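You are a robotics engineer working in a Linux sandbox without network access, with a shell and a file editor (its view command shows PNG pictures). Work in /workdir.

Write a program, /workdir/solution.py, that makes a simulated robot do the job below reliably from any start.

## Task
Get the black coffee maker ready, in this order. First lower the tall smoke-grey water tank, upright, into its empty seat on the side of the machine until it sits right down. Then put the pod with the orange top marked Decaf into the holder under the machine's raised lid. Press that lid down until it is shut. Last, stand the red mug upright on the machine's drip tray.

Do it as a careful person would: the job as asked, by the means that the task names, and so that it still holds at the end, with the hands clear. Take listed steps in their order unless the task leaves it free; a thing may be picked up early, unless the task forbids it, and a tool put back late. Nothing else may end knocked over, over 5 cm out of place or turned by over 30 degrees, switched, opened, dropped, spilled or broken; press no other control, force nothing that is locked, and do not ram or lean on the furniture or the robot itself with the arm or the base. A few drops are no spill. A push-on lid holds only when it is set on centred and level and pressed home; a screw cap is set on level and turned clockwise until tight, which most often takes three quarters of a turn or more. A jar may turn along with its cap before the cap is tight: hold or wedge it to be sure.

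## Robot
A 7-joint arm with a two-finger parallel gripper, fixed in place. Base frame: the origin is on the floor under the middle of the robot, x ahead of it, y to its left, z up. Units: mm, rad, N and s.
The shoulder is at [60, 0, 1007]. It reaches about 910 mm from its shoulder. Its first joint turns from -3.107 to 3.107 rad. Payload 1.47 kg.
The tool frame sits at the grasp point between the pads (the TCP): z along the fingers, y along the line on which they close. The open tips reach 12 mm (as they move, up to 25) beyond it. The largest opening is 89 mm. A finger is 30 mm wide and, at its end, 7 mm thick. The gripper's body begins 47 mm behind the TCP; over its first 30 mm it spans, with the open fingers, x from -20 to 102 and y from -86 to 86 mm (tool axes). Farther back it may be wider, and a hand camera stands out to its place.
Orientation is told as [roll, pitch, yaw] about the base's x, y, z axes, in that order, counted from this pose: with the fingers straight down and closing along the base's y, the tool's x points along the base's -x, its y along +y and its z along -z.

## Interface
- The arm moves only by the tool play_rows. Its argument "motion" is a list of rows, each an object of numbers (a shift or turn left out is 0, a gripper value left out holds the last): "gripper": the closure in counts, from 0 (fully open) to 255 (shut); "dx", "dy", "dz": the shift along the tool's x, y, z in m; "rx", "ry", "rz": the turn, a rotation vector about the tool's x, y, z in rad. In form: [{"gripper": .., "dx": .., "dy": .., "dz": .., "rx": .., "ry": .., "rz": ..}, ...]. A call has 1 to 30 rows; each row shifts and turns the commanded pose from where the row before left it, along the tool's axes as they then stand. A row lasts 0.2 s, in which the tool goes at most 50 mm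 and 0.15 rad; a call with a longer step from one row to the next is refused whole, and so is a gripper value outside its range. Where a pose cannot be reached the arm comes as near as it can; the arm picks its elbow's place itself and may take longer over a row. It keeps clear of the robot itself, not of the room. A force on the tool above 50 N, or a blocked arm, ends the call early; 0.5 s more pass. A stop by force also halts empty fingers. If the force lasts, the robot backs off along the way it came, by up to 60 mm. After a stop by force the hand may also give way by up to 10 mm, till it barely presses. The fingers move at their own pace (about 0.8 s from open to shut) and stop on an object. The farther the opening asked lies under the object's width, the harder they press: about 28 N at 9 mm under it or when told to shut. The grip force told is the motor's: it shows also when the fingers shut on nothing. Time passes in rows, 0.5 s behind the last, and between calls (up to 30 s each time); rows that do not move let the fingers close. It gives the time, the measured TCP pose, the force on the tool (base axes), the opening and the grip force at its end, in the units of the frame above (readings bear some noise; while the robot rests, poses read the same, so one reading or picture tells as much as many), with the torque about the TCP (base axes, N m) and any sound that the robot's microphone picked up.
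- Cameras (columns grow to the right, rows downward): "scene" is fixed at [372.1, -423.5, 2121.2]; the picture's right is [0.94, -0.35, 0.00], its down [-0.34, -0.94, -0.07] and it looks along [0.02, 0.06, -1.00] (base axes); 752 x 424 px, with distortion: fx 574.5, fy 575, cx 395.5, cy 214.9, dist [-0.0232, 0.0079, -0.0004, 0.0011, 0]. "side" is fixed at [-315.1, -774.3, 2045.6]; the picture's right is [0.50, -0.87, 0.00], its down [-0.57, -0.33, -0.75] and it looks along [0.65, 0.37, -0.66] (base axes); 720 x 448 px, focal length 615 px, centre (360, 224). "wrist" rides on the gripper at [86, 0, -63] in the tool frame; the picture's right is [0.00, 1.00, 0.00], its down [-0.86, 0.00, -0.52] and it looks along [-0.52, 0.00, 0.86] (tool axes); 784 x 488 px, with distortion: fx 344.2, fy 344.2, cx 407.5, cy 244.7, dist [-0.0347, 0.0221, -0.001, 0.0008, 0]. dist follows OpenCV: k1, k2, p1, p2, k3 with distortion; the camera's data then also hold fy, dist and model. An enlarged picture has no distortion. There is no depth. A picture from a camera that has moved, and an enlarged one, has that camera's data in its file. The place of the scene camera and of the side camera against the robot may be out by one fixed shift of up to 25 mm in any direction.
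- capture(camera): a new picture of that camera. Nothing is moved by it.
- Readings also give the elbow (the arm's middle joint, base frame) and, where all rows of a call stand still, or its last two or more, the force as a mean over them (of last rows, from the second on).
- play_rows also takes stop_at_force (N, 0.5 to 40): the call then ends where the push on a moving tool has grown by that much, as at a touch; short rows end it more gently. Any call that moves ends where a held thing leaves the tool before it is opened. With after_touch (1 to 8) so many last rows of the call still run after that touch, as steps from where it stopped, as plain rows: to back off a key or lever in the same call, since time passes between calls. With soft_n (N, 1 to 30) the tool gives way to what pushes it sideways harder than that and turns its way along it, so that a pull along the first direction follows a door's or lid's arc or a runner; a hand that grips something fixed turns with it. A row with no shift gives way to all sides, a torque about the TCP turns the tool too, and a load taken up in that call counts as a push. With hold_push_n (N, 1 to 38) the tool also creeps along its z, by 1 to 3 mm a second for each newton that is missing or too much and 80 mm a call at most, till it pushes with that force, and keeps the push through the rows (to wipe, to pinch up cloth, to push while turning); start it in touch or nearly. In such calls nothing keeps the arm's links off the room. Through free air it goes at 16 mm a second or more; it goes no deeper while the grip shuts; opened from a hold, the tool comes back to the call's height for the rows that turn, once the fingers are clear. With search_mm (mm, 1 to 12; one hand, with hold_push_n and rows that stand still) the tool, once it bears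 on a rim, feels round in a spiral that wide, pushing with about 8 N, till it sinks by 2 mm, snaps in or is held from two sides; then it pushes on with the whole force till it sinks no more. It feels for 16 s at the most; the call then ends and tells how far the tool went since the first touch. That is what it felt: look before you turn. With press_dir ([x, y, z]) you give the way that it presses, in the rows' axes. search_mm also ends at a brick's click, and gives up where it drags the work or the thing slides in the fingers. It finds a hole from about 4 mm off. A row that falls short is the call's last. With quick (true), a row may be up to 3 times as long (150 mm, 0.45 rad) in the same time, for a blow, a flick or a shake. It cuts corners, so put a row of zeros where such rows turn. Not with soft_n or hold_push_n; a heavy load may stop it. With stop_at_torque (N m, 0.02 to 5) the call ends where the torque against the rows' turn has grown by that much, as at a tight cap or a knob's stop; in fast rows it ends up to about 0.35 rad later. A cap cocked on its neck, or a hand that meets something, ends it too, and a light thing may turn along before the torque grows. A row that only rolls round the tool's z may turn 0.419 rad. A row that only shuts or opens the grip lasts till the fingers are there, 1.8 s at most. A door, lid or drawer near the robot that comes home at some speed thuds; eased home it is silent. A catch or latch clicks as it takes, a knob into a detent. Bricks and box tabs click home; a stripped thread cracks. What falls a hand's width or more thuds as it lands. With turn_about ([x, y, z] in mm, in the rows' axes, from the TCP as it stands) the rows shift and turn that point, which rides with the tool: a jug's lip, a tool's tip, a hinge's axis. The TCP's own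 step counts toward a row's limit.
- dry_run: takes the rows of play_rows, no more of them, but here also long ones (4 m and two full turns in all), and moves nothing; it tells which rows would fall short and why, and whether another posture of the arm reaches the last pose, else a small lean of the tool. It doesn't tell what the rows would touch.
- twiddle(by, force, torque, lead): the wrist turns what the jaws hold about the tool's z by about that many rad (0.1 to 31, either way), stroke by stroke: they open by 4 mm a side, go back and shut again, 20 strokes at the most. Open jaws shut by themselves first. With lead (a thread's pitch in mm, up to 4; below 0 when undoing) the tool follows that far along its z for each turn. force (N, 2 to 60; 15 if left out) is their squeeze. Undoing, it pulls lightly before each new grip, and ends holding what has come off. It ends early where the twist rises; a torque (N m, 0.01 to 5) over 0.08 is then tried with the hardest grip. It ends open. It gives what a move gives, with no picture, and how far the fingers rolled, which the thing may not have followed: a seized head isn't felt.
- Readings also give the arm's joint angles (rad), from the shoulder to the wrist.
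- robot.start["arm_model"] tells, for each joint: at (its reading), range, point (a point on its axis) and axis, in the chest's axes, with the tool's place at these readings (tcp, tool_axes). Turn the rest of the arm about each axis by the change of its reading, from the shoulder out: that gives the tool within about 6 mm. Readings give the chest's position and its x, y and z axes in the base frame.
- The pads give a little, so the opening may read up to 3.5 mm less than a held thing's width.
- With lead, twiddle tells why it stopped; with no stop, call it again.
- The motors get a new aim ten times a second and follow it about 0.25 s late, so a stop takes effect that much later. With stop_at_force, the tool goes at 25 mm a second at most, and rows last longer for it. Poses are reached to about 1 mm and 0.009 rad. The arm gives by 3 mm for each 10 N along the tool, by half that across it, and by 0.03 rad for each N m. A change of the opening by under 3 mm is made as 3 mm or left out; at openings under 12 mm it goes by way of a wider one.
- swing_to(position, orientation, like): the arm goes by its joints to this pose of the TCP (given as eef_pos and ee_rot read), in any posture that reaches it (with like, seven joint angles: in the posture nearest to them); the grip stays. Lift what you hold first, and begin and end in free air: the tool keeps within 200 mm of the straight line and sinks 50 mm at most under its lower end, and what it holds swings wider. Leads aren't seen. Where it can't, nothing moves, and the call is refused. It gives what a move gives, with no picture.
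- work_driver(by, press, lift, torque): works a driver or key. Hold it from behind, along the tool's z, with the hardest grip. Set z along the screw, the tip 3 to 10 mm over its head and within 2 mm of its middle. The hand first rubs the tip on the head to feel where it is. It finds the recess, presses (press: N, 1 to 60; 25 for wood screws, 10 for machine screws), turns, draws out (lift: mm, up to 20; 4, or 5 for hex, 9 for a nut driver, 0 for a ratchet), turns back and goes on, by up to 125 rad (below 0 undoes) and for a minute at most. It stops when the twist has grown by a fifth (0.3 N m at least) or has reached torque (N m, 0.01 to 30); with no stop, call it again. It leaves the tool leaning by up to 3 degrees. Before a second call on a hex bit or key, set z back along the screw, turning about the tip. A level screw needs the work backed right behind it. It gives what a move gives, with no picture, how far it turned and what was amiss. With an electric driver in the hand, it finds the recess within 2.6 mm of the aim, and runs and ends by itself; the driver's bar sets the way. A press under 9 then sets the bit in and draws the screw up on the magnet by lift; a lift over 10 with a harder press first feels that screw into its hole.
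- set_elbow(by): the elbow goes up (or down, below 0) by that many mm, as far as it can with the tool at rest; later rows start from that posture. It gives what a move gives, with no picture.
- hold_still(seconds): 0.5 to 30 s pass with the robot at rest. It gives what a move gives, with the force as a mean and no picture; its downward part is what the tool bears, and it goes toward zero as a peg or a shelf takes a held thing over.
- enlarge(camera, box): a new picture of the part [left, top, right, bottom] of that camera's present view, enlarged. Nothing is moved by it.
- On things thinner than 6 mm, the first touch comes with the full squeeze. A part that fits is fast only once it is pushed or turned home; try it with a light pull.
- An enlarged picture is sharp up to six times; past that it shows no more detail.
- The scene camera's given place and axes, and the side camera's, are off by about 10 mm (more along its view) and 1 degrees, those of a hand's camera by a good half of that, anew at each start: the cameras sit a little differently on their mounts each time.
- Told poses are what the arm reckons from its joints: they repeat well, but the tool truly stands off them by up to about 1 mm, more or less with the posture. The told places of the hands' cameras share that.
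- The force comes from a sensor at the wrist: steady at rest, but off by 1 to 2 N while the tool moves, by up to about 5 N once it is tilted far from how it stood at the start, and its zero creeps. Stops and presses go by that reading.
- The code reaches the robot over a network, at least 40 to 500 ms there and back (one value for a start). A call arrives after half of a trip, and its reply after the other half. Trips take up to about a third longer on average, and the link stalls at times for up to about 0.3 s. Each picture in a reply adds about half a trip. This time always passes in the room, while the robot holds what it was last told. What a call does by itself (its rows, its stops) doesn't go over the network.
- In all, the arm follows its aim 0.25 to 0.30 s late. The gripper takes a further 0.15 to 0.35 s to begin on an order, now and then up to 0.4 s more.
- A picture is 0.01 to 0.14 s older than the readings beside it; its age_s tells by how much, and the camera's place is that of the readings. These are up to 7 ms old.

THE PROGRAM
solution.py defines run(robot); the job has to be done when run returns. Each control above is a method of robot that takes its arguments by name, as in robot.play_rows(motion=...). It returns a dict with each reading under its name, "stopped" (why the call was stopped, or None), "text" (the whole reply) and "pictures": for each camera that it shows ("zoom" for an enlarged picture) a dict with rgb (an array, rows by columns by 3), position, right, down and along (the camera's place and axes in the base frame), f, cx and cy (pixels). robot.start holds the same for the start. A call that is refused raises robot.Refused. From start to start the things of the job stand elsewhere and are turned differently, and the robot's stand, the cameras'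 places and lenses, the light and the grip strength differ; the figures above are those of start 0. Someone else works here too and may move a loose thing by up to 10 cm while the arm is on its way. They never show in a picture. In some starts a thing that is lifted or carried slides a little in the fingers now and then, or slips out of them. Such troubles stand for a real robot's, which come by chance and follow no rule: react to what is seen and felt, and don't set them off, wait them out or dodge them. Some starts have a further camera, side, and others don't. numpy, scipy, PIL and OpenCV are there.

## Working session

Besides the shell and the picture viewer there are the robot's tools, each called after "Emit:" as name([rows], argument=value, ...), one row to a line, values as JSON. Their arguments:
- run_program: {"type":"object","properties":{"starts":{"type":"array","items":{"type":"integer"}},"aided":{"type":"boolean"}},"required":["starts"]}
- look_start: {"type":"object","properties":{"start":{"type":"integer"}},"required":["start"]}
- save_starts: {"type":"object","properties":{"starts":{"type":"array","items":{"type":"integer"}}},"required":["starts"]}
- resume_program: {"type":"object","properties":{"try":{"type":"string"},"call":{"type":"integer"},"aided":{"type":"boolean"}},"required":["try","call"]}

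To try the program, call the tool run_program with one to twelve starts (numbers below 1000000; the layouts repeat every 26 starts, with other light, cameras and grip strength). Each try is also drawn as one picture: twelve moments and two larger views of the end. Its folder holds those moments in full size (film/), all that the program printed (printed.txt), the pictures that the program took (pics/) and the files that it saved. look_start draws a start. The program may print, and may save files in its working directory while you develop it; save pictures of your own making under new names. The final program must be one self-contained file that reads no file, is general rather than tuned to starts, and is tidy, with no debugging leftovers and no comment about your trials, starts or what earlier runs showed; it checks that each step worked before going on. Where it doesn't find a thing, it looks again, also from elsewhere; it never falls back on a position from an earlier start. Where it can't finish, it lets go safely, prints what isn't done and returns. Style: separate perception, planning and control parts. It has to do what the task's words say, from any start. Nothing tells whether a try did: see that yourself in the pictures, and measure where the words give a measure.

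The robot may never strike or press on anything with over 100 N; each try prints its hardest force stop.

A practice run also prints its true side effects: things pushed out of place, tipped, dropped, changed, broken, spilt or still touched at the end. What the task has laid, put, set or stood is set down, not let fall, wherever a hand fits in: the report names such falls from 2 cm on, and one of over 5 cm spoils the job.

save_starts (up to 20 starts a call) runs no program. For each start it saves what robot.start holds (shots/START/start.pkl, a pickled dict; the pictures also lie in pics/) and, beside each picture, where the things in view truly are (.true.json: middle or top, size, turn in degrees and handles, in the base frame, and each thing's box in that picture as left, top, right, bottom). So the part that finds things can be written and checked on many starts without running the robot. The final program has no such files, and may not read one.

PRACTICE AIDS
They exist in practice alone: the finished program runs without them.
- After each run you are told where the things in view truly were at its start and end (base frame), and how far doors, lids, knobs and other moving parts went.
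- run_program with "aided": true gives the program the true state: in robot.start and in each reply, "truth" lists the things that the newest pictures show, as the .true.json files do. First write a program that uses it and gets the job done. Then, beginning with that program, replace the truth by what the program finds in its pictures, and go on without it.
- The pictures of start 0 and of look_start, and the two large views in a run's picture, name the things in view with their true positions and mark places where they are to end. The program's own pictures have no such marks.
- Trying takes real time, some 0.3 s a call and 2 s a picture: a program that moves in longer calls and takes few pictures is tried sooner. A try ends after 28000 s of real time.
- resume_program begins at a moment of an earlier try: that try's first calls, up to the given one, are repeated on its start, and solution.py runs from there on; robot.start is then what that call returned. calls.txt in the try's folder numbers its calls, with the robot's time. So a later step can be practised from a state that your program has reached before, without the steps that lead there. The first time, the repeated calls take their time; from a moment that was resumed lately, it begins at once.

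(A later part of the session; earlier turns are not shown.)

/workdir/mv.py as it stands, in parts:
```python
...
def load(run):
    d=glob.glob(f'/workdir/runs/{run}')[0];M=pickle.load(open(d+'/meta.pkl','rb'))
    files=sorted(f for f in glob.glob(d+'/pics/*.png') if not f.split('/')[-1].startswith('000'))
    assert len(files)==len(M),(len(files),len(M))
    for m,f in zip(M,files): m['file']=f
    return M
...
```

```bash
cd /workdir && cat src/d_plan.py
```

```text
# ======================================================================================================
# Planning
# ======================================================================================================

class Arm:
    """The arm's kinematics in the machine's frame. All methods take many postures at once."""

    LIMIT_MARGIN = 0.12
    STRAIGHTEST_ELBOW = 0.55

    def __init__(self, start, base):
        model = start["arm_model"]
        chest = shift(*start["chest position"])
        chest[:3, :3] = np.transpose(start["chest axes"])
        chest = base @ chest
        self.zero = np.array(model["at"])
        self.limits = np.array(model["range"]) + (self.LIMIT_MARGIN, -self.LIMIT_MARGIN)
        self.limits[3, 0] = self.STRAIGHTEST_ELBOW
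        self.points = apply(chest, model["point"])
        self.axes = unit(np.array(model["axis"]) @ chest[:3, :3].T)
        tool = shift(*model["tcp"])
        tool[:3, :3] = Rotation.from_matrix(np.transpose(model["tool_axes"])).as_matrix()
        self.tool_at_zero = chest @ tool
        self.shoulder = self.points[0]
        self.facing = yaw_of(base)
        self.stand = [part.moved(base) for part in ROBOT_STAND]
        self.missed = []
        self.crosses = np.array([np.cross(np.eye(3), axis) for axis in self.axes])

    def chain(self, joints):
        """The tool's pose, and a point on each joint's axis with that axis."""
        count = len(joints)
        change = (joints - self.zero)[:, :, None, None]
        turns = np.eye(3) + np.sin(change) * self.crosses + (1 - np.cos(change)) * (self.crosses @ self.crosses)
        rotation, offset = np.tile(np.eye(3), (count, 1, 1)), np.zeros((count, 3))
        points, axes = np.empty((count, 7, 3)), np.empty((count, 7, 3))
        for i in range(7):
            points[:, i], axes[:, i] = rotation @ self.points[i] + offset, rotation @ self.axes[i]
            rotation = rotation @ turns[:, i]
            offset = points[:, i] - rotation @ self.points[i]
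        tool = np.tile(np.eye(4), (count, 1, 1))
        tool[:, :3, :3], tool[:, :3, 3] = rotation, offset
        return tool @ self.tool_at_zero, points, axes

    def tool(self, joints):
        return self.chain(np.atleast_2d(joints))[0]

    def step(self, joints, goals):
        """The least change of the joints that heads for the goals, and how far off these are (mm)."""
        tool, points, axes = self.chain(joints)
        lever = 300.0
        error = np.c_[(goals[:, :3, 3] - tool[:, :3, 3]) / lever,
                      Rotation.from_matrix(goals[:, :3, :3] @ tool[:, :3, :3].transpose(0, 2, 1)).as_rotvec()]
        columns = np.concatenate([np.cross(axes, tool[:, None, :3, 3] - points) / lever, axes], 2)
        normal = columns.transpose(0, 2, 1) @ columns + 3e-4 * np.eye(6)
        change = (columns @ np.linalg.solve(normal, error[:, :, None]))[:, :, 0]
        change /= np.maximum(1, np.abs(change).max(1, keepdims=True) / 0.4)
        return change, np.linalg.norm(error, axis=1) * lever

    def solve(self, seeds, goals, rounds=40):
        """Postures for the goals, grown from the seeds, and whether each reaches its goal."""
        joints = np.array(seeds, float)
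        for _ in range(rounds):
            change, error = self.step(joints, goals)
            joints = np.clip(joints + change, *self.limits.T)
        return joints, error < 1.0

    def follow(self, joints, paths):
        """The postures that the arm passes when it is led along paths, and whether it keeps to each."""
        postures, kept = [], np.ones(len(joints), bool)
        for goals in paths.transpose(1, 0, 2, 3):
            before = joints
            for _ in range(3):
                change, error = self.step(joints, goals)
                joints = joints + change
            kept &= (error < 1.5) & (np.abs(joints - before).max(1) < 0.4)
            postures.append(joints)
        postures = np.stack(postures, 1)
        return postures, kept & (self.slack(postures).min(1) > -0.03)

    def slack(self, joints):
        return np.minimum(joints - self.limits[:, 0], self.limits[:, 1] - joints).min(-1)

    def sure(self, joints):
        """Tells for each posture whether a swing can be trusted to end in it: elbow high, wrist bent,
        and unlike those that swings have missed."""
        points = self.chain(joints)[1] - self.shoulder
        elbow, wrist = points[:, 3], points[:, 5]
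        upright = np.abs(unit(np.cross(wrist, elbow))[:, 2]) < 0.5
        high = (elbow[:, 2] > 185) | upright & (elbow[:, 2] > wrist[:, 2]) & (np.hypot(*wrist[:, :2].T) > 400)
        fresh = np.all([np.abs(joints - missed).max(1) > 0.3 for missed in self.missed], axis=0)
        return high & fresh & (np.abs(joints[:, 5]) > 0.45) & (self.slack(joints) > 0.05)

    def reaches(self, tool):
        """A quick test that rules out poses whose wrist would be too far from the shoulder."""
        x, y, z = apply(inverse(tool), self.shoulder)
        return np.hypot(np.hypot(x, y) - 76, z + 247) < 642

    def seeds(self, goal, count, rng):
        """Postures with a raised elbow to begin the search from."""
        bearing = np.radians(wrap(heading_of(apply(goal, (0, 0, -250)) - self.shoulder) - self.facing))
        seeds = rng.normal((0, 0.2, 0, 1.6, 0, 0.8, 0), (0, 0.5, 0.7, 0.3, 1.5, 0.5, 1.3), (count, 7))
        seeds[:, 0] = bearing - 0.8 * seeds[:, 2]
        return np.clip(seeds, *self.limits.T)

    def balls(self, joints):
        """The tool's pose, and the arm as balls: upper arm, elbow and forearm, wrist."""
        tool, points, axes = self.chain(joints)
        shoulder, elbow, wrist = points[:, 0], points[:, 3], points[:, 5]
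        tip, along = tool[:, :3, 3], tool[:, :3, 2]
        upper = [(shoulder + (elbow - shoulder) * share, 68) for share in (0.45, 0.75)]
        fore = [(elbow + axes[:, 3] * side, 60) for side in (-45, 45)]
        fore += [(wrist - axes[:, 4] * back, radius) for back, radius in [(270, 58), (210, 52), (155, 50)]]
        fore += [(wrist - axes[:, 4] * back + axes[:, 5] * side, 38) for back in (100, 50, 0) for side in (-28, 28)]
        flange = [((wrist + tip - along * 247) / 2, 42)]
        flange += [(tip - along * back, radius) for back, radius in [(170, 41), (200, 42), (230, 42), (257, 48)]]
        return tool, [np.stack([np.c_[at, np.full(len(at), radius)] for at, radius in part], 1)
                      for part in (upper, fore, flange)]

    def clearance(self, joints, solids):
        """The room between the arm, without its hand, and the solids or the robot itself."""
        tool, (upper, fore, flange) = self.balls(joints)
        outer = np.concatenate([fore, flange], 1)
        hand = placed(tool, np.array([(0, 0, -5, 45), (0, 45, -70, 42), (0, -45, -70, 42), (0, 0, -115, 58),
                                      (94, 0, -84, 24)], float))
        room = np.minimum(room_round(outer, solids + self.stand), room_round(upper, solids + self.stand[1:]))
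        room = np.minimum(room, room_round(hand, self.stand))
        for a, b in [(hand, np.concatenate([upper, fore[:, :9]], 1)), (flange, upper)]:
            between = np.linalg.norm(a[:, :, None, :3] - b[:, None, :, :3], axis=3) - a[:, :, None, 3] - b[:, None, :, 3]
            room = np.minimum(room, between.min((1, 2)))
        return room


def placed(poses, local):
    """Balls given in a moving frame, at each of its poses."""
    centres = local[:, :3] @ poses[:, :3, :3].transpose(0, 2, 1) + poses[:, None, :3, 3]
    return np.concatenate([centres, np.broadcast_to(local[:, 3:], centres.shape[:2] + (1,))], 2)


def room_round(clouds, solids, most=80.0):
    """For each cloud of balls, the least distance to any of the solids."""
    room = np.full(len(clouds), most)
    middles = clouds[:, :, :3].mean(1)
    sizes = (np.linalg.norm(clouds[:, :, :3] - middles[:, None], axis=2) + clouds[:, :, 3]).max(1)
    for solid in solids:
        near = solid.distance(middles) - sizes < room
        if near.any():
            room[near] = np.minimum(room[near], (solid.distance(clouds[near, :, :3]) - clouds[near, :, 3]).min(1))
    return room


def without(solids, *names):
    return [solid for solid in solids if solid.name not in names]


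@dataclass
class World:
    """What is known of the workplace: the loose things' poses and the lid's angle. All may be off by the
    doubt, and anywhere on the counter there may be something not yet seen, up to that height."""
    poses: dict = field(default_factory=dict)
    lid: float = LID_WIDEST
    doubt: float = 0.0
    unseen: float = 0.0
    loose: list = field(default_factory=lambda: [TANK.name, POD.name, MUG.name])

    def solids(self, but=None):
        loose = [part for thing in (TANK, POD, MUG) if thing is not but and thing.name in self.poses
                 for part in thing.at(self.poses[thing.name])]
        if self.unseen:
            loose.append(box("unseen", COUNTER_X, (COUNTER_Y[0], 60), (COUNTER_Z, COUNTER_Z + self.unseen)))
        solids = KITCHEN + MACHINE + lid_solids(self.lid) + loose
        return [solid.grown(self.doubt) for solid in solids] if self.doubt else solids


@dataclass(frozen=True)
class Grasp:
    """A way to take a thing: the tool's pose and its way out in the thing's frame, and the openings."""
    kind: str
    tool: np.ndarray
    way_out: list
    opening: float
    width: float
    cost: float = 0.0

    def fits(self, width):
        """Tells whether the fingers, shut this far, hold what they should."""
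        return max(self.width - 6, 1.2) < width < self.width + 5

    def approach(self, pose):
        """Waypoints from free air to the grip, for the thing at this pose."""
        return [pose @ shift(*offset) @ self.tool for offset in self.way_out[::-1]] + [pose @ self.tool]


@dataclass
class Transfer:
    """A thing is taken, led through the poses of a route and let go at the last one."""
    thing: Thing
    grasp: Grasp
    route: list
    cost: float = 0.0
    final: bool = True
    joints: np.ndarray = None

    def path(self):
        return np.concatenate([interpolate(self.grasp.approach(self.route[0])),
                               interpolate(self.route) @ self.grasp.tool,
                               interpolate(self.grasp.approach(self.route[-1])[::-1])])


def shortfall(room, wanted):
    """The cost of having less room than wanted."""
    return np.maximum(0, 1 - room / wanted) ** 2 * 10


def backwards(heading, *steps):
    """Offsets against a heading, each given as how far back and how far up."""
    return [apply(turn("z", heading), (-back, 0, up)) for back, up in steps]


def raised(pose, z):
    return shift(z=z - pose[2, 3]) @ pose


def gripping(point, heading, dip, width, overlap, roll=0.0):
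    """The tool's pose with the shut fingertips reaching past a point by the overlap."""
    return shift(*point) @ aim(heading, dip, roll) @ shift(z=overlap - tip_reach(width))


def finger_drop(dip, overlap):
    """How far the lowest corner of such fingers lies under that point."""
    return overlap * np.sin(np.radians(dip)) + PAD_HALF_WIDTH * np.cos(np.radians(dip))


def tank_grasps(final):
    """Pinches of a long wall over the tank's middle. In the seat only the outer wall has room for a finger."""
    point = (-TANK_HALF[0] + TANK_WALL / 2, 0, TANK_HEIGHT - 12)
    for heading, dip in [(90, 40)] if final else itertools.product((90, -90), (40, 55, 70, 85)):
        yield Grasp("wall", gripping(point, heading, dip, TANK_WALL, 12),
                    backwards(heading, (0, 40), (30, 75), (90, 100)), 36, TANK_WALL, abs(dip - 55) / 30)


def pod_grasps(final):
    """Grips across the pod's top; for the holder, with flat fingers that stay above it."""
    width = 2 * POD_TOP
    for heading, dip in itertools.product(range(0, 360, 15), (12, 15, 18) if final else (18, 30, 45, 65, 85)):
        height = 28 + finger_drop(dip, 11) if final else POD_HEIGHT - 2
        way_out = [(10, 12), (70, 45), (130, 65)] if dip < 40 else [(5, 30), (25, 75), (50, 130)]
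        yield Grasp("top", gripping((0, 0, height), heading, dip, width, 11), backwards(heading, *way_out),
                    68, width, abs(dip - (15 if final else 45)) / 20)


def mug_grasps(final):
    """Grips round the body or of the handle; askew on its bar, or round the brim, only to shift the mug."""
    width = 2 * MUG_RADIUS
    for heading, dip, height in itertools.product(range(-60, 61, 15), (8, 14), (55, 68)):
        yield Grasp("body", gripping((0, 0, height), heading, dip, width, 9),
                    backwards(heading, (58, 8), (95, 25), (140, 55)), FULL_OPENING, width, (heading / 60) ** 2)
    for dip in (10, 20, 30):
        yield Grasp("handle", gripping((HANDLE_REACH - 12, 0, 62), 180, dip, 2 * HANDLE_RADIUS, 12),
                    backwards(180, (35, 10), (75, 35), (120, 60)), 50, 2 * HANDLE_RADIUS, 0.5)
    if final:
        return
    for heading, dip in itertools.product((140, 150, 165, 195, 210, 220), (14, 25)):
        yield Grasp("bar", gripping((HANDLE_REACH - HANDLE_RADIUS, 0, 47), heading, dip, 2 * HANDLE_RADIUS, 10),
                    backwards(heading, (30, 10), (60, 45), (80, 80)), 40, 2 * HANDLE_RADIUS, 5 + abs(heading - 180) / 15)
    for heading, dip in itertools.product(range(0, 360, 15), (12, 25, 45, 65)):
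        over_handle = dip < 40 or abs(wrap(heading - 90, 180)) < 40
        height = (HANDLE_Z[1] + 3 if over_handle else 68) + finger_drop(dip, 12)
        way_out = [(25, 25), (70, 50), (130, 70)] if dip < 40 else [(10, 40), (40, 70), (80, 110)]
        yield Grasp("brim", gripping((0, 0, height), heading, dip, width, 12), backwards(heading, *way_out),
                    FULL_OPENING, width, 1 + 1.5 * over_handle + abs(dip - 45) / 30)


def lid_push(angle, heading, dip, reach, above=0.0):
    """The tool's pose with shut fingers on the lid, their lower edge this far out from the hinge."""
    tip = tip_reach(0)
    heights = np.arange(0, 70, 0.5)
    poses = np.tile(aim(heading, dip) @ shift(PAD_HALF_WIDTH, 0, -tip), (len(heights), 1, 1))
    poses[:, :3, 3] += apply(lid_pose(angle), grid((-10,), (-reach,), heights))
    fingers = grid((-PAD_HALF_WIDTH, -8, 0, PAD_HALF_WIDTH), (-7, 0, 7), np.linspace(tip - 45, tip, 16))
    first_clear = np.argmax(room_round(placed(poses, balls(fingers, 0)), lid_solids(angle)) > 0)
    return shift(*lid_pose(angle)[:3, 2] * above) @ poses[first_clear]


class Planner:
    """Chooses grasps, routes and postures that keep the hand, its load and the arm clear."""

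    LEAST_ROOM = 3.0
    SEEDS = 14

    def __init__(self, arm, world):
        self.arm, self.world = arm, world
        self.rng = np.random.default_rng(0)

    # Postures

    def postures_for(self, paths, solids, now):
        """For each path the cost of following it and the best posture to begin it in, or None."""
        longest = max(len(path) for path in paths)
        padded = np.array([np.r_[path, np.repeat(path[-1:], longest - len(path), 0)] for path in paths])
        owner = np.repeat(np.arange(len(paths)), self.SEEDS)
< truncated lines 302-373 >
... 1.2):
            for via in self.vias(now, goal, spread, opening):
                joined = []
                for tree in (ahead, behind):
                    nearest = min(tree, key=lambda branch: np.linalg.norm(branch[-1] - via))
                    for branch in [tree[0]] + [nearest] * (nearest is not tree[0]):
                        if clear(branch[-1], via):
                            joined.append(branch + [via])
                            tree.append(joined[-1])
                            break
                if len(joined) == 2:
                    return shortened(joined[0] + joined[1][-2::-1])
        return None

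    def vias(self, now, goal, spread, opening, count=200):
        """Postures scattered between two others, with the hand drawn back from the counter and up."""
        shares = np.clip(self.rng.uniform(-0.2, 1.2, (count, 1)), 0, 1)
        seeds = now + shares * (goal - now) + self.rng.normal(0, spread, (count, 7))
        tools = self.arm.tool(seeds)
        tools[:, :3, 3] += self.rng.uniform((-80, -250, -40), (80, 0, 250), (count, 3))
        vias = self.arm.solve(seeds, tools, rounds=8)[0]
        vias = vias[self.arm.sure(vias) & (self.arm.tool(vias)[:, 2, 3] < 1650)]
        vias = vias[self.room(vias, opening) > 55]
        return sorted(vias, key=lambda via: np.linalg.norm(via - now) + np.linalg.norm(via - goal))[:30]

    def hops(self, a, b):
        """Splits a swing into parts in which the tool neither strays far from a straight line nor sinks."""
        joints = np.linspace(a, b, 13)
        tips = self.arm.tool(joints)[:, :3, 3]
        strays = np.linalg.norm(tips - np.linspace(tips[0], tips[-1], len(tips)), axis=1).max()
        sinks = min(tips[0, 2], tips[-1, 2]) - tips[:, 2].min()
        if strays < 110 and sinks < 25 and np.abs(b - a).max() < 0.9:
            return [b]
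        middle = joints[3 + np.argmax(self.arm.sure(joints[3:10]) * 10 - np.abs(np.arange(7) - 3))]
        return self.hops(a, middle) + self.hops(middle, b)

    def open_space(self, joints, opening, to_swing_to):
        """The nearest posture with room for a swing from which a straight move leads to this one."""
        def good(posture, room):
            return room > 50 and (not to_swing_to or self.arm.sure(posture[None])[0])

        room = self.room(joints[None], opening)[0]
        if good(joints, room):
            return joints
        tool = self.arm.tool(joints)[0]
        heading = heading_of(tool[:, 2])
        moves = grid((0, 60, 130, 200), (20, 80, 150, 220), (0, 15, 30))
        best = (room if not to_swing_to else -np.inf, joints)
        for back, up, dip in sorted(moves, key=lambda move: np.linalg.norm(move * (1, 1, 4))):
            pitch = turn("z", heading) @ turn("y", dip) @ turn("z", -heading)
            away = shift(*tool[:3, 3] + backwards(heading, (back, up))[0]) @ pitch @ shift(*-tool[:3, 3]) @ tool
            postures, kept = self.arm.follow(joints[None], interpolate([tool, away])[None])
            rooms = self.room(postures[0], opening)
            if kept[0] and rooms.min() > min(room, 30) - 4:
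                if good(postures[0, -1], rooms[-1]):
                    return postures[0, -1]
                best = max(best, (rooms[-1], postures[0, -1]), key=lambda entry: entry[0])
        return best[1]

    # Views

    def view(self, target, heading, dip, distance, now, shun=()):
        """A posture from which the hand's camera sees the target from about this side, or None."""
        solids = self.world.solids()
        blinds = [solid.grown(-self.world.doubt) for solid in without(solids, "unseen")]
        blinds = [solid for solid in blinds if solid.distance(np.array(target, float)) > 15]
        rated = []
        for sideways, steeper, farther in grid(range(-60, 61, 15), range(-30, 21, 10), (0.85, 1, 1.2, 1.4)):
            eye = shift(*target) @ aim(heading + sideways, dip + steeper) @ shift(z=-distance * farther)
            tool = eye @ turn("y", -6) @ inverse(CAMERA_MOUNT)
            if self.arm.reaches(tool) and all(np.linalg.norm(eye[:3, 3] - place) > 100 for place in shun):
                rated.append((abs(sideways) / 10 + abs(steeper) / 8 + abs(farther - 1) * 8, eye[:3, 3], tool))
        clear = ((cost, tool) for cost, eye, tool in sorted(rated, key=lambda entry: entry[0])
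                 if room_round(placed(tool[None], hand_balls(FULL_OPENING)), solids)[0] > 40
                 and not any(solid.hides(eye, [target])[0] for solid in blinds))
        while some := list(itertools.islice(clear, 16)):
            found = self.postures_for([tool[None] for _, tool in some], solids, now)
            found = [(cost + extra, joints) for (cost, _), (extra, joints) in zip(some, found)
                     if joints is not None and self.room(joints[None], FULL_OPENING)[0] > 20]
            if found:
                return min(found, key=lambda entry: entry[0])[1]
        return None

    # The lid

    def lid_stroke(self, reach, now):
        """The posture to begin in, the tool's poses from there down to the lid's catch, and the way out."""
        angles = np.linspace(min(self.world.lid + 8, LID_WIDEST), 3, int(self.world.lid / 5) + 2)
        strokes = []
        for heading, dip in itertools.product((30, 45, 60, 75, 90, 105), (25, 35, 45)):
            arc = [lid_push(angle, heading, dip, reach) for angle in angles]
            come, go = backwards(heading, (100, 45), (0, 25)), backwards(heading, (10, 25), (90, 60))
            down, out = [shift(*offset) @ arc[0] for offset in come] + arc, [shift(*offset) @ arc[-1] for offset in go]
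            strokes.append((abs(heading - 80) / 30 + abs(dip - 40) / 15, down, out))
        found = self.postures_for([interpolate(down + out) for _, down, out in strokes],
                                  without(self.world.solids(), "lid"), now)
        (_, down, out), (_, joints) = min(zip(strokes, found), key=lambda pair: pair[0][0] + pair[1][0])
        return joints, down, out

    # Transfers

    def transfer(self, thing, now):
        """A transfer to the thing's place or, failing that, to a spot on the counter where it is easier to take."""
        options = {"tank": self.tank_options, "pod": self.pod_options, "mug": self.mug_options}[thing.name]
        direct = self.best(options(), now)
        if direct and direct.cost < 16:
            return direct
        aside = self.best(self.aside_options(thing), now)
        if not (direct or aside) and thing is not MUG and MUG.name in self.world.poses:
            return self.best(self.aside_options(MUG), now)
        return aside if aside and not (direct and direct.cost < aside.cost + 8) else direct

    def hand_room(self, thing, grasp, pose):
        """The room for the open hand on its way to the thing at this pose."""
        path = interpolate(grasp.approach(pose), step=15)
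        return room_round(placed(path, hand_balls(grasp.opening)), self.world.solids(but=thing)).min()

    def carry_room(self, transfer):
        """The room for the closed hand and for its load between lifting off and setting down."""
        solids = self.world.solids(but=transfer.thing)
        poses = interpolate(transfer.route[1:-1])
        hand = room_round(placed(poses @ transfer.grasp.tool, hand_balls(transfer.grasp.width)), solids)
        load = room_round(placed(poses, balls(transfer.thing.skin, 0)), without(solids, "counter"))
        return min(hand.min(), load.min() + 3)

    def usable(self, thing, grasps, pose):
        """The grasps for which there is room at this pose, each with its cost."""
        rated = [(grasp, self.hand_room(thing, grasp, pose)) for grasp in grasps
                 if self.arm.reaches(pose @ grasp.tool)]
        rated = [(grasp, grasp.cost + shortfall(room, 15)) for grasp, room in rated if room > self.LEAST_ROOM]
        if not rated:
            return []
        paths = [(pose @ grasp.tool)[None] for grasp, _ in rated]
        postures = self.postures_for(paths, self.world.solids(but=thing), self.arm.limits.mean(1))
        return [(grasp, cost + 0.3 * extra) for (grasp, cost), (extra, joints) in zip(rated, postures)
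                if joints is not None]

    def best(self, options, now, batch=24, batches=4):
        """The cheapest of these transfers that can be done, or None."""
        tried = Counter()

        def for_variety(option):
            tried[id(option.grasp)] += 1
            return option.cost + 0.04 * tried[id(option.grasp)]

        def roomy():
            ends = set()
            for option in sorted(sorted(options, key=lambda option: option.cost), key=for_variety):
                end = id(option.grasp), option.route[-1].tobytes(), round(option.route[1][2, 3])
                if end in ends or not self.arm.reaches(option.route[-1] @ option.grasp.tool):
                    continue
                room = self.hand_room(option.thing, option.grasp, option.route[-1])
                if room > self.LEAST_ROOM and (room := min(room, self.carry_room(option))) > self.LEAST_ROOM:
                    if room > 12:
                        ends.add(end)
                    yield replace(option, cost=option.cost + shortfall(room, 15))

        candidates = roomy()
        for _ in range(batches):
            some = list(itertools.islice(candidates, batch))
            if not some:
                break
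            postures = self.postures_for([option.path() for option in some], self.world.solids(but=some[0].thing), now)
            done = [replace(option, cost=option.cost + cost, joints=joints)
                    for option, (cost, joints) in zip(some, postures) if joints is not None]
            if done:
                return min(done, key=lambda option: option.cost)
        return None

    @staticmethod
    def ways_over_counter(start, end, lifts):
        """Routes from a thing's pose to an upright one, straight or round by the front, each with its cost."""
        for lift in lifts:
            z = max(COUNTER_Z + lift, start[2, 3] + 7)
            first, last = raised(start, z), raised(end, z)
            yield [start, first, last], lift / 40
            for y in (-125, -150):
                out, back = shift(y=y - first[1, 3]) @ first, shift(y=y - last[1, 3]) @ last
                turned = shift(*(back - out)[:3, 3]) @ out
                yield [start, first, out, back, last], lift / 40 + 0.6 + (-125 - y) / 40
                yield [start, first, turned, back, last], lift / 40 + 0.8 + (-125 - y) / 40

    def tank_options(self):
        """Low over the counter into line with the seat, then up over the seat's lip and in from the front."""
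        lane, over = SEAT[0, 3] - 4, SEAT_LIP_Z + 18
        for flip in (0, 180):
            start = self.world.poses["tank"] @ turn("z", flip)
            for grasp, cost in self.usable(TANK, tank_grasps(True), start):
                lined_up = stand(lane, np.clip(start[1, 3], -100, SEAT[1, 3]), COUNTER_Z)
                for route, extra in self.ways_over_counter(start, lined_up, (17, 55, 110)):
                    z = max(over, route[-1][2, 3])
                    route += [stand(lane, y, z) for y in (-28, SEAT[1, 3]) if y > lined_up[1, 3]]
                    route += [raised(SEAT, over), SEAT]
                    yield Transfer(TANK, grasp, route, cost + extra + abs(yaw_of(start)) / 90)

    def pod_options(self):
        """To the front of the machine, up before the holder, and in under the lid."""
        start = self.world.poses["pod"]
        over = HOLDER_TOP_Z + 9
        for grasp, cost in self.usable(POD, pod_grasps(True), start):
            for heading in (60, 75, 90):
                yaw = heading - heading_of(grasp.tool[:, 2])
                front = stand(*backwards(heading, (115, over))[0], yaw)
                for route, extra in self.ways_over_counter(start, front, (25, 115)):
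                    route += [front, stand(0, -4, over, yaw), stand(0, 0, HOLDER_FLOOR_Z, yaw)]
                    extra += abs(wrap(yaw - yaw_of(start))) / 90 + (90 - heading) / 30
                    yield Transfer(POD, grasp, route, cost + extra)

    def mug_options(self):
        """Low to the front of the tray, up over its edge, and in under the head."""
        start = self.world.poses["mug"]
        over = TRAY_Z + 7
        for grasp, cost in self.usable(MUG, mug_grasps(True), start):
            for heading, y in itertools.product((45, 60, 75, 90, 105), (-4, -11)):
                yaw = heading - heading_of(grasp.tool[:, 2])
                goal = stand(0, y, TRAY_Z, yaw)
                if room_round(placed(goal[None], balls(MUG.skin, 0)), without(MACHINE, "tray"))[0] < 8:
                    continue
                for route, extra in self.ways_over_counter(start, stand(0, -135, 0, yaw), (10, 27)):
                    route += [stand(0, -125, over, yaw), raised(goal, over), goal]
                    yield Transfer(MUG, grasp, route, cost + extra + abs(wrap(yaw - yaw_of(start))) / 90 - y / 10)

    def aside_options(self, thing):
        """To a free spot at the counter's front: turned so that it is handy to take, or at least nearer."""
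        grasps, spots, lifts = {
            "tank": (tank_grasps, grid((-116,), (-85,), (0, 180)), (17, 55, 110)),
            "pod": (pod_grasps, grid((-100, 20, 90, 160, 230), (-140,), range(0, 360, 30)), (12, 115)),
            "mug": (mug_grasps, grid((0, 90, 170, 240), (-135,), range(0, 360, 15)), (6,)),
        }[thing.name]
        others = without(self.world.solids(but=thing), "counter")
        pose = self.world.poses[thing.name]
        goals = []
        for x, y, yaw in spots:
            goal = stand(x, y, COUNTER_Z, yaw)
            room = room_round(placed(goal[None], balls(thing.skin, 0)), others)[0]
            was, then = (np.linalg.norm(place[:3, 3] - self.arm.shoulder) for place in (pose, goal))
            askew = abs(wrap(yaw - np.clip(heading_of(goal[:3, 3] - self.arm.shoulder) + 15, 50, 90)))
            handy = thing is not MUG or askew < 45 or askew > 160
            if room > (5 if thing is TANK else 25) and (handy or then < was - 70):
                goals.append((goal, 3 * (not handy) + shortfall(room, 60) / 5 + max(0, then - 650) / 60))
        for flip in (0, 180) if thing is TANK else (0,):
            start = pose @ turn("z", flip)
            usable = self.usable(thing, grasps(False), start)
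            for (grasp, cost), (goal, extra) in itertools.product(usable, goals):
                across = abs(wrap(heading_of((goal @ grasp.tool)[:, 2]) - 65))
                distance, degrees = gap(start, goal)
                if across < 75 and (distance > 20 or degrees > 20) and self.arm.reaches(goal @ grasp.tool):
                    extra += cost + across / 60 + degrees / 90 + distance / 300
                    for route, detour in self.ways_over_counter(start, goal, lifts):
                        yield Transfer(thing, grasp, route + [goal], extra + detour, final=False)
```

```bash
cd /workdir && cat stub.py dbg.py mv.py cam.py tr.py build.py ed.py mont.py
```

```text
class _V:
    def __init__(s,eye): s.eye=eye
META=[]
class Sight:
    def __init__(s,robot,hand,world): s.robot,s.hand,s.world=robot,hand,world;s.true=true_base(robot);s.last={};s.T={};s.see(robot.start)
    def see(s,r):
        for t in r['truth']:
            n={'water tank':'tank','coffee pod':'pod','mug':'mug'}.get(t['name'])
            if n:
                P=s.true@stand(*t['centre'],t['yaw'])@shift(-18*(n=='mug'),0,-dict(tank=125,pod=21.5,mug=48)[n])
                if n=='pod' and P[1,3]>100 and P[0,3]>150: continue
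                s.T[n]=P;s.T[n+'_tilt']=t['tilt']
            if t['name']=='pod lid': s.T['lid']=t['now']
    def shot(s,cam,tag):
        r=s.robot.capture(camera=cam);s.see(r);p=dict(r['pictures'][cam]);p.pop('rgb')
        META.append(dict(p,cam=cam,tag=tag,tool=inverse(s.hand.base)@s.hand.tool,true=s.true,w=s.hand.width,T=dict(s.T),t=s.hand.reading['t'],q=s.hand.joints));_pk.dump(META,open('meta.pkl','wb'))
    def note(s,a,b): print(a,b)
    def wrist(s): s.shot('wrist',_sys._getframe(1).f_code.co_name);return _V((s.hand.tool@CAMERA_MOUNT)[:3,3])
    def machine_roughly(s): s.world.lid=62.;return shift(15,-20,0)@s.true
    def machine_closely(s,v): return s.true
    def update_from_above(s,things):
        s.shot('scene','above')
        for t in things:
            if t.name in s.T: s.world.poses[t.name]=s.alike(t,s.world.poses.get(t.name,s.T[t.name]))
    def alike(s,thing,guess):
        P=s.T[thing.name];d=yaw_of(guess)-yaw_of(P)
        if s.T[thing.name+'_tilt']>2: print('  tilt',thing.name,s.T[thing.name+'_tilt'])
        return P@turn('z',d if thing is POD else 180*(abs(wrap(d))>90) if thing is TANK else 0)
    def find(s,thing,v): return s.T[thing.name]
    def measure(s,thing,guess,v,anywhere=False):
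        P=s.alike(thing,guess)
        if sum(gap(P,guess))>4: print(f"  t{s.hand.reading['t']} {thing.name} off by",P[:3,3]-guess[:3,3],round(gap(P,guess)[1]),'tool',s.hand.tool[:3,3])
        return P
    def in_hand(s,thing,guess):
        s.shot('wrist','in_hand');P=s.alike(thing,guess)
        if sum(gap(P,guess))>3.5: print(f"  t{s.hand.reading['t']} in hand {thing.name} off by",P[:3,3]-guess[:3,3],round(gap(P,guess)[1]),'w',s.hand.width,'at',P[:3,3])
        return shift(*(P-guess)[:3,3])@guess
    def lid_angle(s,v): return s.T['lid']
import sys as _sys
_tr=Planner.transfer
def _transfer(s,thing,now):
    b=_tr(s,thing,now)
    if b: g=b.route[0]@b.grasp.tool;print(f'{thing.name}:{"" if b.final else "*"}{b.grasp.kind} c{b.cost:.0f} h{heading_of(g[:,2]):.0f} d{dip_of(g[:,2]):.0f}',b.route[0][:3,3])
    return b
Planner.transfer=_transfer
_sw=Control.swing
def _swing(s,j,t):
    ok=_sw(s,j,t)
    if not ok or np.abs(s.joints-j).max()>.35 or s.stopped: print('  swing off',j.round(2).tolist(),s.joints.round(2).tolist(),s.stopped)
    return ok
Control.swing=_swing
_pl=Control.play
def _play(s,poses,**o):
    ok=_pl(s,poses,**o)
    if (not ok and 'as much as was asked' not in s.stopped) or s.reading.get('heard','click')!='click': print('  t',s.reading['t'],'STOP',s.stopped,s.reading.get('heard'),s.tool[:3,3],s.width,s.force)
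    return ok
Control.play=_play
_run=run
class _R:
    def __init__(s,r): s._r=r
    def __getattr__(s,k):
        f=getattr(s._r,k)
        if k in('start','Refused'): return f
        def g(**kw):
            try: return f(**kw)
            except s._r.Refused as e: print('  REFUSED',k,str(e)[:300],{a:np.round(b,2).tolist() for a,b in kw.items() if a in('position','orientation')});raise
        return g
def run(robot): _run(_R(robot))
import pickle as _pk
np.set_printoptions(precision=1,suppress=True,linewidth=200)
def info(c,tag=''):
    r=c.reading;T=c.tool
    print(f"{tag} t{r['t']} p{T[:3,3]} h{heading_of(T[:,2]):.1f} d{-np.degrees(np.arcsin(T[2,2])):.1f} f{c.force} tq{(c.base[:3,:3]@r['wrist_torque']*1000).round()} w{c.width} g{r['grasp_force']}",(c.stopped or '')[:70],{k:v for k,v in r.items() if k not in KNOWN and not k.startswith('stopped')} or '')
KNOWN={"joints allow a turn about the tool's z of",'mean force','stopped','text','t','eef_pos','ee_rot','force','wrist_torque','gripper_width','grasp_force','joint angles','elbow','chest position','chest axes','truth','pictures','arm_model'}
SNAPS=[]
def snap(c,cam='wrist',tag='',box=None):
    r=c.robot.capture(camera=cam) if box is None else c.robot.enlarge(camera=cam,box=box)
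    p=list(r['pictures'].values())[0];m=inverse(c.base)
    SNAPS.append(dict(p,cam=cam,tag=tag,tp=c.tool[:3,3],tR=c.tool[:3,:3],o=m[:3,3],a=np.radians(yaw_of(m)),w=c.width,truth=r.get('truth')));_pk.dump(SNAPS,open('pics.pkl','wb'))
    return r
def true_poses(c,r=None):
    out={}
    for r in [r or c.robot.capture(camera='scene')]:
        for t in r['truth']:
            n={'water tank':'tank','coffee pod':'pod','mug':'mug'}.get(t['name'])
            if n and (n!='pod' or abs(t['centre'][2]-940)>1 or True) and n not in out:
                P=c.base@stand(*t['centre'],t['yaw'])@shift(-18*(n=='mug'),0,-dict(tank=125,pod=21.5,mug=48)[n]);out[n]=P;out[n+'_tilt']=t['tilt']
            if t['name']=='pod lid': out['lid']=t['now']
    return out
def show(c,n):
    T=true_poses(c)
    if n=='lid': print('   true lid',T.get('lid'))
    elif n in T: print('   true',n,T[n][:3,3],round(yaw_of(T[n]),1),'tilt',T[n+'_tilt'])
def true_base(robot):
    t=[t for t in robot.start['truth'] if t['name'] in('drip tray','pod holder')][0]
    return inverse(stand(*t['top'][:2],0,t['yaw']))
import pickle,glob,json,sys,cv2,numpy as np
from mont import mont
def load(run):
    d=glob.glob(f'/workdir/runs/{run}')[0];M=pickle.load(open(d+'/meta.pkl','rb'))
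    files=sorted(f for f in glob.glob(d+'/pics/*.png') if not f.split('/')[-1].startswith('000'))
    assert len(files)==len(M),(len(files),len(M))
    for m,f in zip(M,files): m['file']=f
    return M
def rgb(m): return cv2.imread(m['file'])[:,:,::-1].copy()
if __name__=='__main__':
    M=load(sys.argv[1]);idx=eval(sys.argv[2]) if len(sys.argv)>2 else range(len(M))
    mont([rgb(M[i]) for i in idx],int(sys.argv[3]) if len(sys.argv)>3 else 6,int(sys.argv[4]) if len(sys.argv)>4 else 300,'v/m.png',[f"{i} {M[i]['tag'][:7]} t{M[i]['t']:.0f}" for i in idx])
import numpy as np, cv2
from scipy.spatial.transform import Rotation as Rot
class Cam:
    """picture in the machine frame"""
    def __init__(s,p,o=(0,0),a=0.):
        Rm=Rot.from_euler('z',-a).as_matrix()
        R=np.array([p['right'],p['down'],p['along']],float); U,_,V=np.linalg.svd(R); R=U@V
        s.R=R@Rm.T; s.c=Rm@(np.array(p['position'],float)-[o[0],o[1],0])
        s.K=np.array([[p['f'],0,p['cx']-.5],[0,p.get('fy',p['f']),p['cy']-.5],[0,0,1]])
        s.d=np.array(p.get('dist',[0]*5),float); s.rgb=p['rgb']
    def proj(s,X):
        Y=(np.atleast_2d(np.array(X,float))-s.c)@s.R.T; z=Y[:,2]; x=Y[:,0]/z;y=Y[:,1]/z
        r2=np.minimum(x*x+y*y,3);k1,k2,p1,p2,k3=s.d;g=1+k1*r2+k2*r2*r2
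        xd=x*g+2*p1*x*y+p2*(r2+2*x*x);yd=y*g+p1*(r2+2*y*y)+2*p2*x*y
        return np.c_[s.K[0,0]*xd+s.K[0,2],s.K[1,1]*yd+s.K[1,2]],z
    def norm(s,uv): return cv2.undistortPoints(np.array(uv,float).reshape(-1,1,2),s.K,s.d).reshape(-1,2)
    def rays(s,uv):
        n=s.norm(uv); d=np.c_[n,np.ones(len(n))]@s.R; return d/np.linalg.norm(d,axis=1)[:,None]
    def hit(s,uv,axis,val):
        d=s.rays(uv); return s.c+d*((val-s.c[axis])/d[:,axis])[:,None]
def tri(obs):
    A=np.zeros((3,3));b=np.zeros(3)
    for c,uv in obs:
        d=c.rays([uv])[0];M=np.eye(3)-np.outer(d,d);A+=M;b+=M@c.c
    return np.linalg.solve(A,b)
import json,glob,pickle,os,sys
import numpy as np
def truth(s):
    T={}
    for f in glob.glob(f'/workdir/shots/{s}/pics/*.true.json'):
        for t in json.load(open(f))['things']: T[t['name']]=t
    return T
def mframe(s):
    T=truth(s)
    t=T.get('drip tray') or T.get('pod holder')
    return np.array(t['top'][:2]),np.radians(t['yaw'])
def start(s): return pickle.load(open(f'/workdir/shots/{s}/start.pkl','rb'))
if __name__=='__main__':
  for s in range(26):
    T=truth(s); o,a=mframe(s); R=np.array([[np.cos(a),np.sin(a)],[-np.sin(a),np.cos(a)]])
    f=lambda p:np.round(R@(np.array(p[:2])-o)).astype(int).tolist()
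    st=start(s); w=lambda d:int((d-np.degrees(a)+180)%360-180)
    print(s,'shoulder',f([60,0]),'robot yaw',w(0),'tank',f(T['water tank']['centre']),w(T['water tank']['yaw']),'pod',f(T['coffee pod']['centre']),'mug',f(T['mug']['centre']),w(T['mug']['yaw']),T['mug']['size'],'tcp',f(st['eef_pos']),'cam',f(st['pictures']['scene']['position']),int(st['pictures']['scene']['position'][2]))
import sys
parts=['a_head','b_shapes','c_percept','d_plan','e_control','f_job']
import os
def build(extra=(),skip=(),out='solution.py'):
    s=''.join(open(f'/workdir/src/{p}.py').read() for p in parts if p not in skip and os.path.exists(f'/workdir/src/{p}.py'))
    for e in extra: s+='\n\n'+open(e).read()
    if out: open('/workdir/'+out,'w').write(s)
    return s
if __name__=='__main__': build(sys.argv[1:])
def sub(f,a,b,n=1):
    f=f if '/' in f or f.endswith('.py') else f'src/{f}.py'
    s=open(f).read(); assert s.count(a)>=1,(f,a); assert n==0 or s.count(a)==1,('many',f,a); open(f,'w').write(s.replace(a,b))
import pickle,sys,cv2,numpy as np
def mont(ims,cols,w,out,labels=None):
    t=[]
    for i,im in enumerate(ims):
        h=int(im.shape[0]*w/im.shape[1]); x=cv2.resize(im,(w,h),interpolation=cv2.INTER_AREA if w<im.shape[1] else cv2.INTER_CUBIC)
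        if labels: cv2.putText(x,str(labels[i]),(3,16),0,0.55,(255,255,0),2)
        t.append(x)
    H=max(x.shape[0] for x in t); rows=(len(t)+cols-1)//cols
    M=np.zeros((rows*H,cols*w,3),np.uint8)
    for i,x in enumerate(t): M[(i//cols)*H:(i//cols)*H+x.shape[0],(i%cols)*w:(i%cols+1)*w]=x
    cv2.imwrite(out,M[:,:,::-1])
if __name__=='__main__':
    cam=sys.argv[1]; ss=eval(sys.argv[2]); 
    mont([pickle.load(open(f'shots/{s}/start.pkl','rb'))['pictures'][cam]['rgb'] for s in ss],int(sys.argv[3]),int(sys.argv[4]),'v/m.png',list(ss))
```

```bash
cd /workdir && sed -n 298,376p src/d_plan.py; python3 -c "
import mv
M=mv.load('024_start55')
print([(i,m['tag'],m['cam']) for i,m in enumerate(M)])
"; python3 mv.py 024_start55 "range(0,12)" 3 640
```

```text
        """For each path the cost of following it and the best posture to begin it in, or None."""
        longest = max(len(path) for path in paths)
        padded = np.array([np.r_[path, np.repeat(path[-1:], longest - len(path), 0)] for path in paths])
        owner = np.repeat(np.arange(len(paths)), self.SEEDS)
        seeds = np.concatenate([np.r_[[now], self.arm.seeds(path[0], self.SEEDS - 1, self.rng)] for path in paths])
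        begin, reached = self.arm.solve(seeds, padded[owner, 0])
        reached[reached] = self.arm.clearance(begin[reached], solids) > 8
        best = [(np.inf, None)] * len(paths)
        if reached.any():
            owner = owner[reached]
            postures, kept = self.arm.follow(begin[reached], padded[owner])
            for index, joints in zip(owner[kept], postures[kept]):
                cost = self.strain(joints[:len(paths[index])], solids) + 0.3 * np.linalg.norm(joints[0] - now)
                cost += 1.5 * (not self.arm.sure(joints[:1])[0])
                if cost < best[index][0]:
                    best[index] = (cost, joints[0])
        return best

    def strain(self, postures, solids):
        """The cost of passing through these postures: for want of room, near joint limits, for fast joints."""
        room = self.arm.clearance(postures, solids).min()
        if room < 8:
            return np.inf
        steps = np.abs(np.diff(postures, axis=0, prepend=postures[:1]))
        return (shortfall(room, 45) + 0.3 * shortfall(self.arm.slack(postures).min(), 0.35)
                + 6 * steps.max() + 0.1 * steps.sum())

    def strain_along(self, joints, path):
        postures, kept = self.arm.follow(joints[None], path[None])
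        return self.strain(postures[0], self.world.solids()) if kept[0] else np.inf

    def glide(self, now, tools, opening):
        """The posture in which the arm ends when its empty hand is led through poses, or None if that isn't clear."""
        postures, kept = self.arm.follow(now[None], interpolate([self.arm.tool(now)[0], *tools])[None])
        rooms = self.room(postures[0], opening)
        wanted = min(25, rooms[0] - 5, max(rooms[-1] - 5, self.LEAST_ROOM))
        return postures[0, -1] if kept[0] and rooms.min() > wanted else None

    def trace(self, postures):
        """The tool's poses while the joints turn evenly from each posture to the next."""
        parts = [np.linspace(a, b, int(np.abs(b - a).max() / 0.02) + 2) for a, b in zip(postures, postures[1:])]
        tools = self.arm.tool(np.concatenate(parts))
        kept = [tools[0]]
        for tool, after in zip(tools, tools[1:]):
            distance, degrees = gap(kept[-1], after)
            if distance > 28 or degrees > 6:
                kept.append(tool)
        return kept[1:] + [tools[-1]]

    def room(self, joints, opening):
        """The room for the arm and the empty hand in each posture."""
        solids = self.world.solids()
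        hand = room_round(placed(self.arm.tool(joints), hand_balls(opening)), solids)
        return np.minimum(hand, self.arm.clearance(joints, solids))

    def way(self, now, goal, opening):
        """Postures through which the empty arm can swing in straight lines, or None."""
        ends = np.array([now, goal])
        at_ends = self.room(ends, opening)

        def clear(a, b):
            joints = np.linspace(a, b, int(np.abs(b - a).max() / 0.04) + 2)
            from_ends = np.abs(joints[:, None] - ends).max(2)
            wanted = np.minimum(35, (np.minimum(at_ends - 2, 10) + 100 * from_ends).min(1))
            return (self.room(joints, opening) > wanted).all()

        def shortened(postures):
            if len(postures) == 1:
                return []
            farthest = next(i for i in range(len(postures) - 1, 0, -1) if i == 1 or clear(postures[0], postures[i]))
            return [postures[farthest]] + shortened(postures[farthest:])

        if clear(now, goal):
            return [goal]
        ahead, behind = [[now]], [[goal]]
        for spread in (0.05, 0.15, 0.3, 0.3, 0.5, 0.5, 0.7, 0.7, 0.9, 0.9, 1.2, 1.2):
            for via in self.vias(now, goal, spread, opening):
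                joined = []
                for tree in (ahead, behind):
[(0, 'above', 'scene'), (1, 'look_at', 'wrist'), (2, 'look_at', 'wrist'), (3, 'look_at', 'wrist'), (4, 'look_at', 'wrist'), (5, 'above', 'scene'), (6, 'check_place', 'wrist'), (7, 'check_place', 'wrist'), (8, 'check_place', 'wrist'), (9, 'check_place', 'wrist'), (10, 'in_hand', 'wrist'), (11, 'in_hand', 'wrist'), (12, 'above', 'scene'), (13, 'check_place', 'wrist'), (14, 'check_place', 'wrist'), (15, 'check_place', 'wrist'), (16, 'check_place', 'wrist'), (17, 'in_hand', 'wrist'), (18, 'in_hand', 'wrist'), (19, 'in_hand', 'wrist'), (20, 'in_hand', 'wrist'), (21, 'in_hand', 'wrist'), (22, 'in_hand', 'wrist'), (23, 'set_down', 'wrist'), (24, 'above', 'scene'), (25, 'check_place', 'wrist'), (26, 'check_place', 'wrist'), (27, 'check_place', 'wrist'), (28, 'check_place', 'wrist'), (29, 'in_hand', 'wrist'), (30, 'in_hand', 'wrist'), (31, 'in_hand', 'wrist'), (32, 'in_hand', 'wrist'), (33, 'in_hand', 'wrist'), (34, 'set_down', 'wrist'), (35, 'shut_lid', 'wrist'), (36, 'above', 'scene'), (37, 'check_place', 'wrist'), (38, 'check_place', 'wrist'), (39, 'check_place', 'wrist'), (40, 'check_place', 'wrist'), (41, 'in_hand', 'wrist'), (42, 'in_hand', 'wrist'), (43, 'in_hand', 'wrist'), (44, 'in_hand', 'wrist'), (45, 'in_hand', 'wrist'), (46, 'set_down', 'wrist')]
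```

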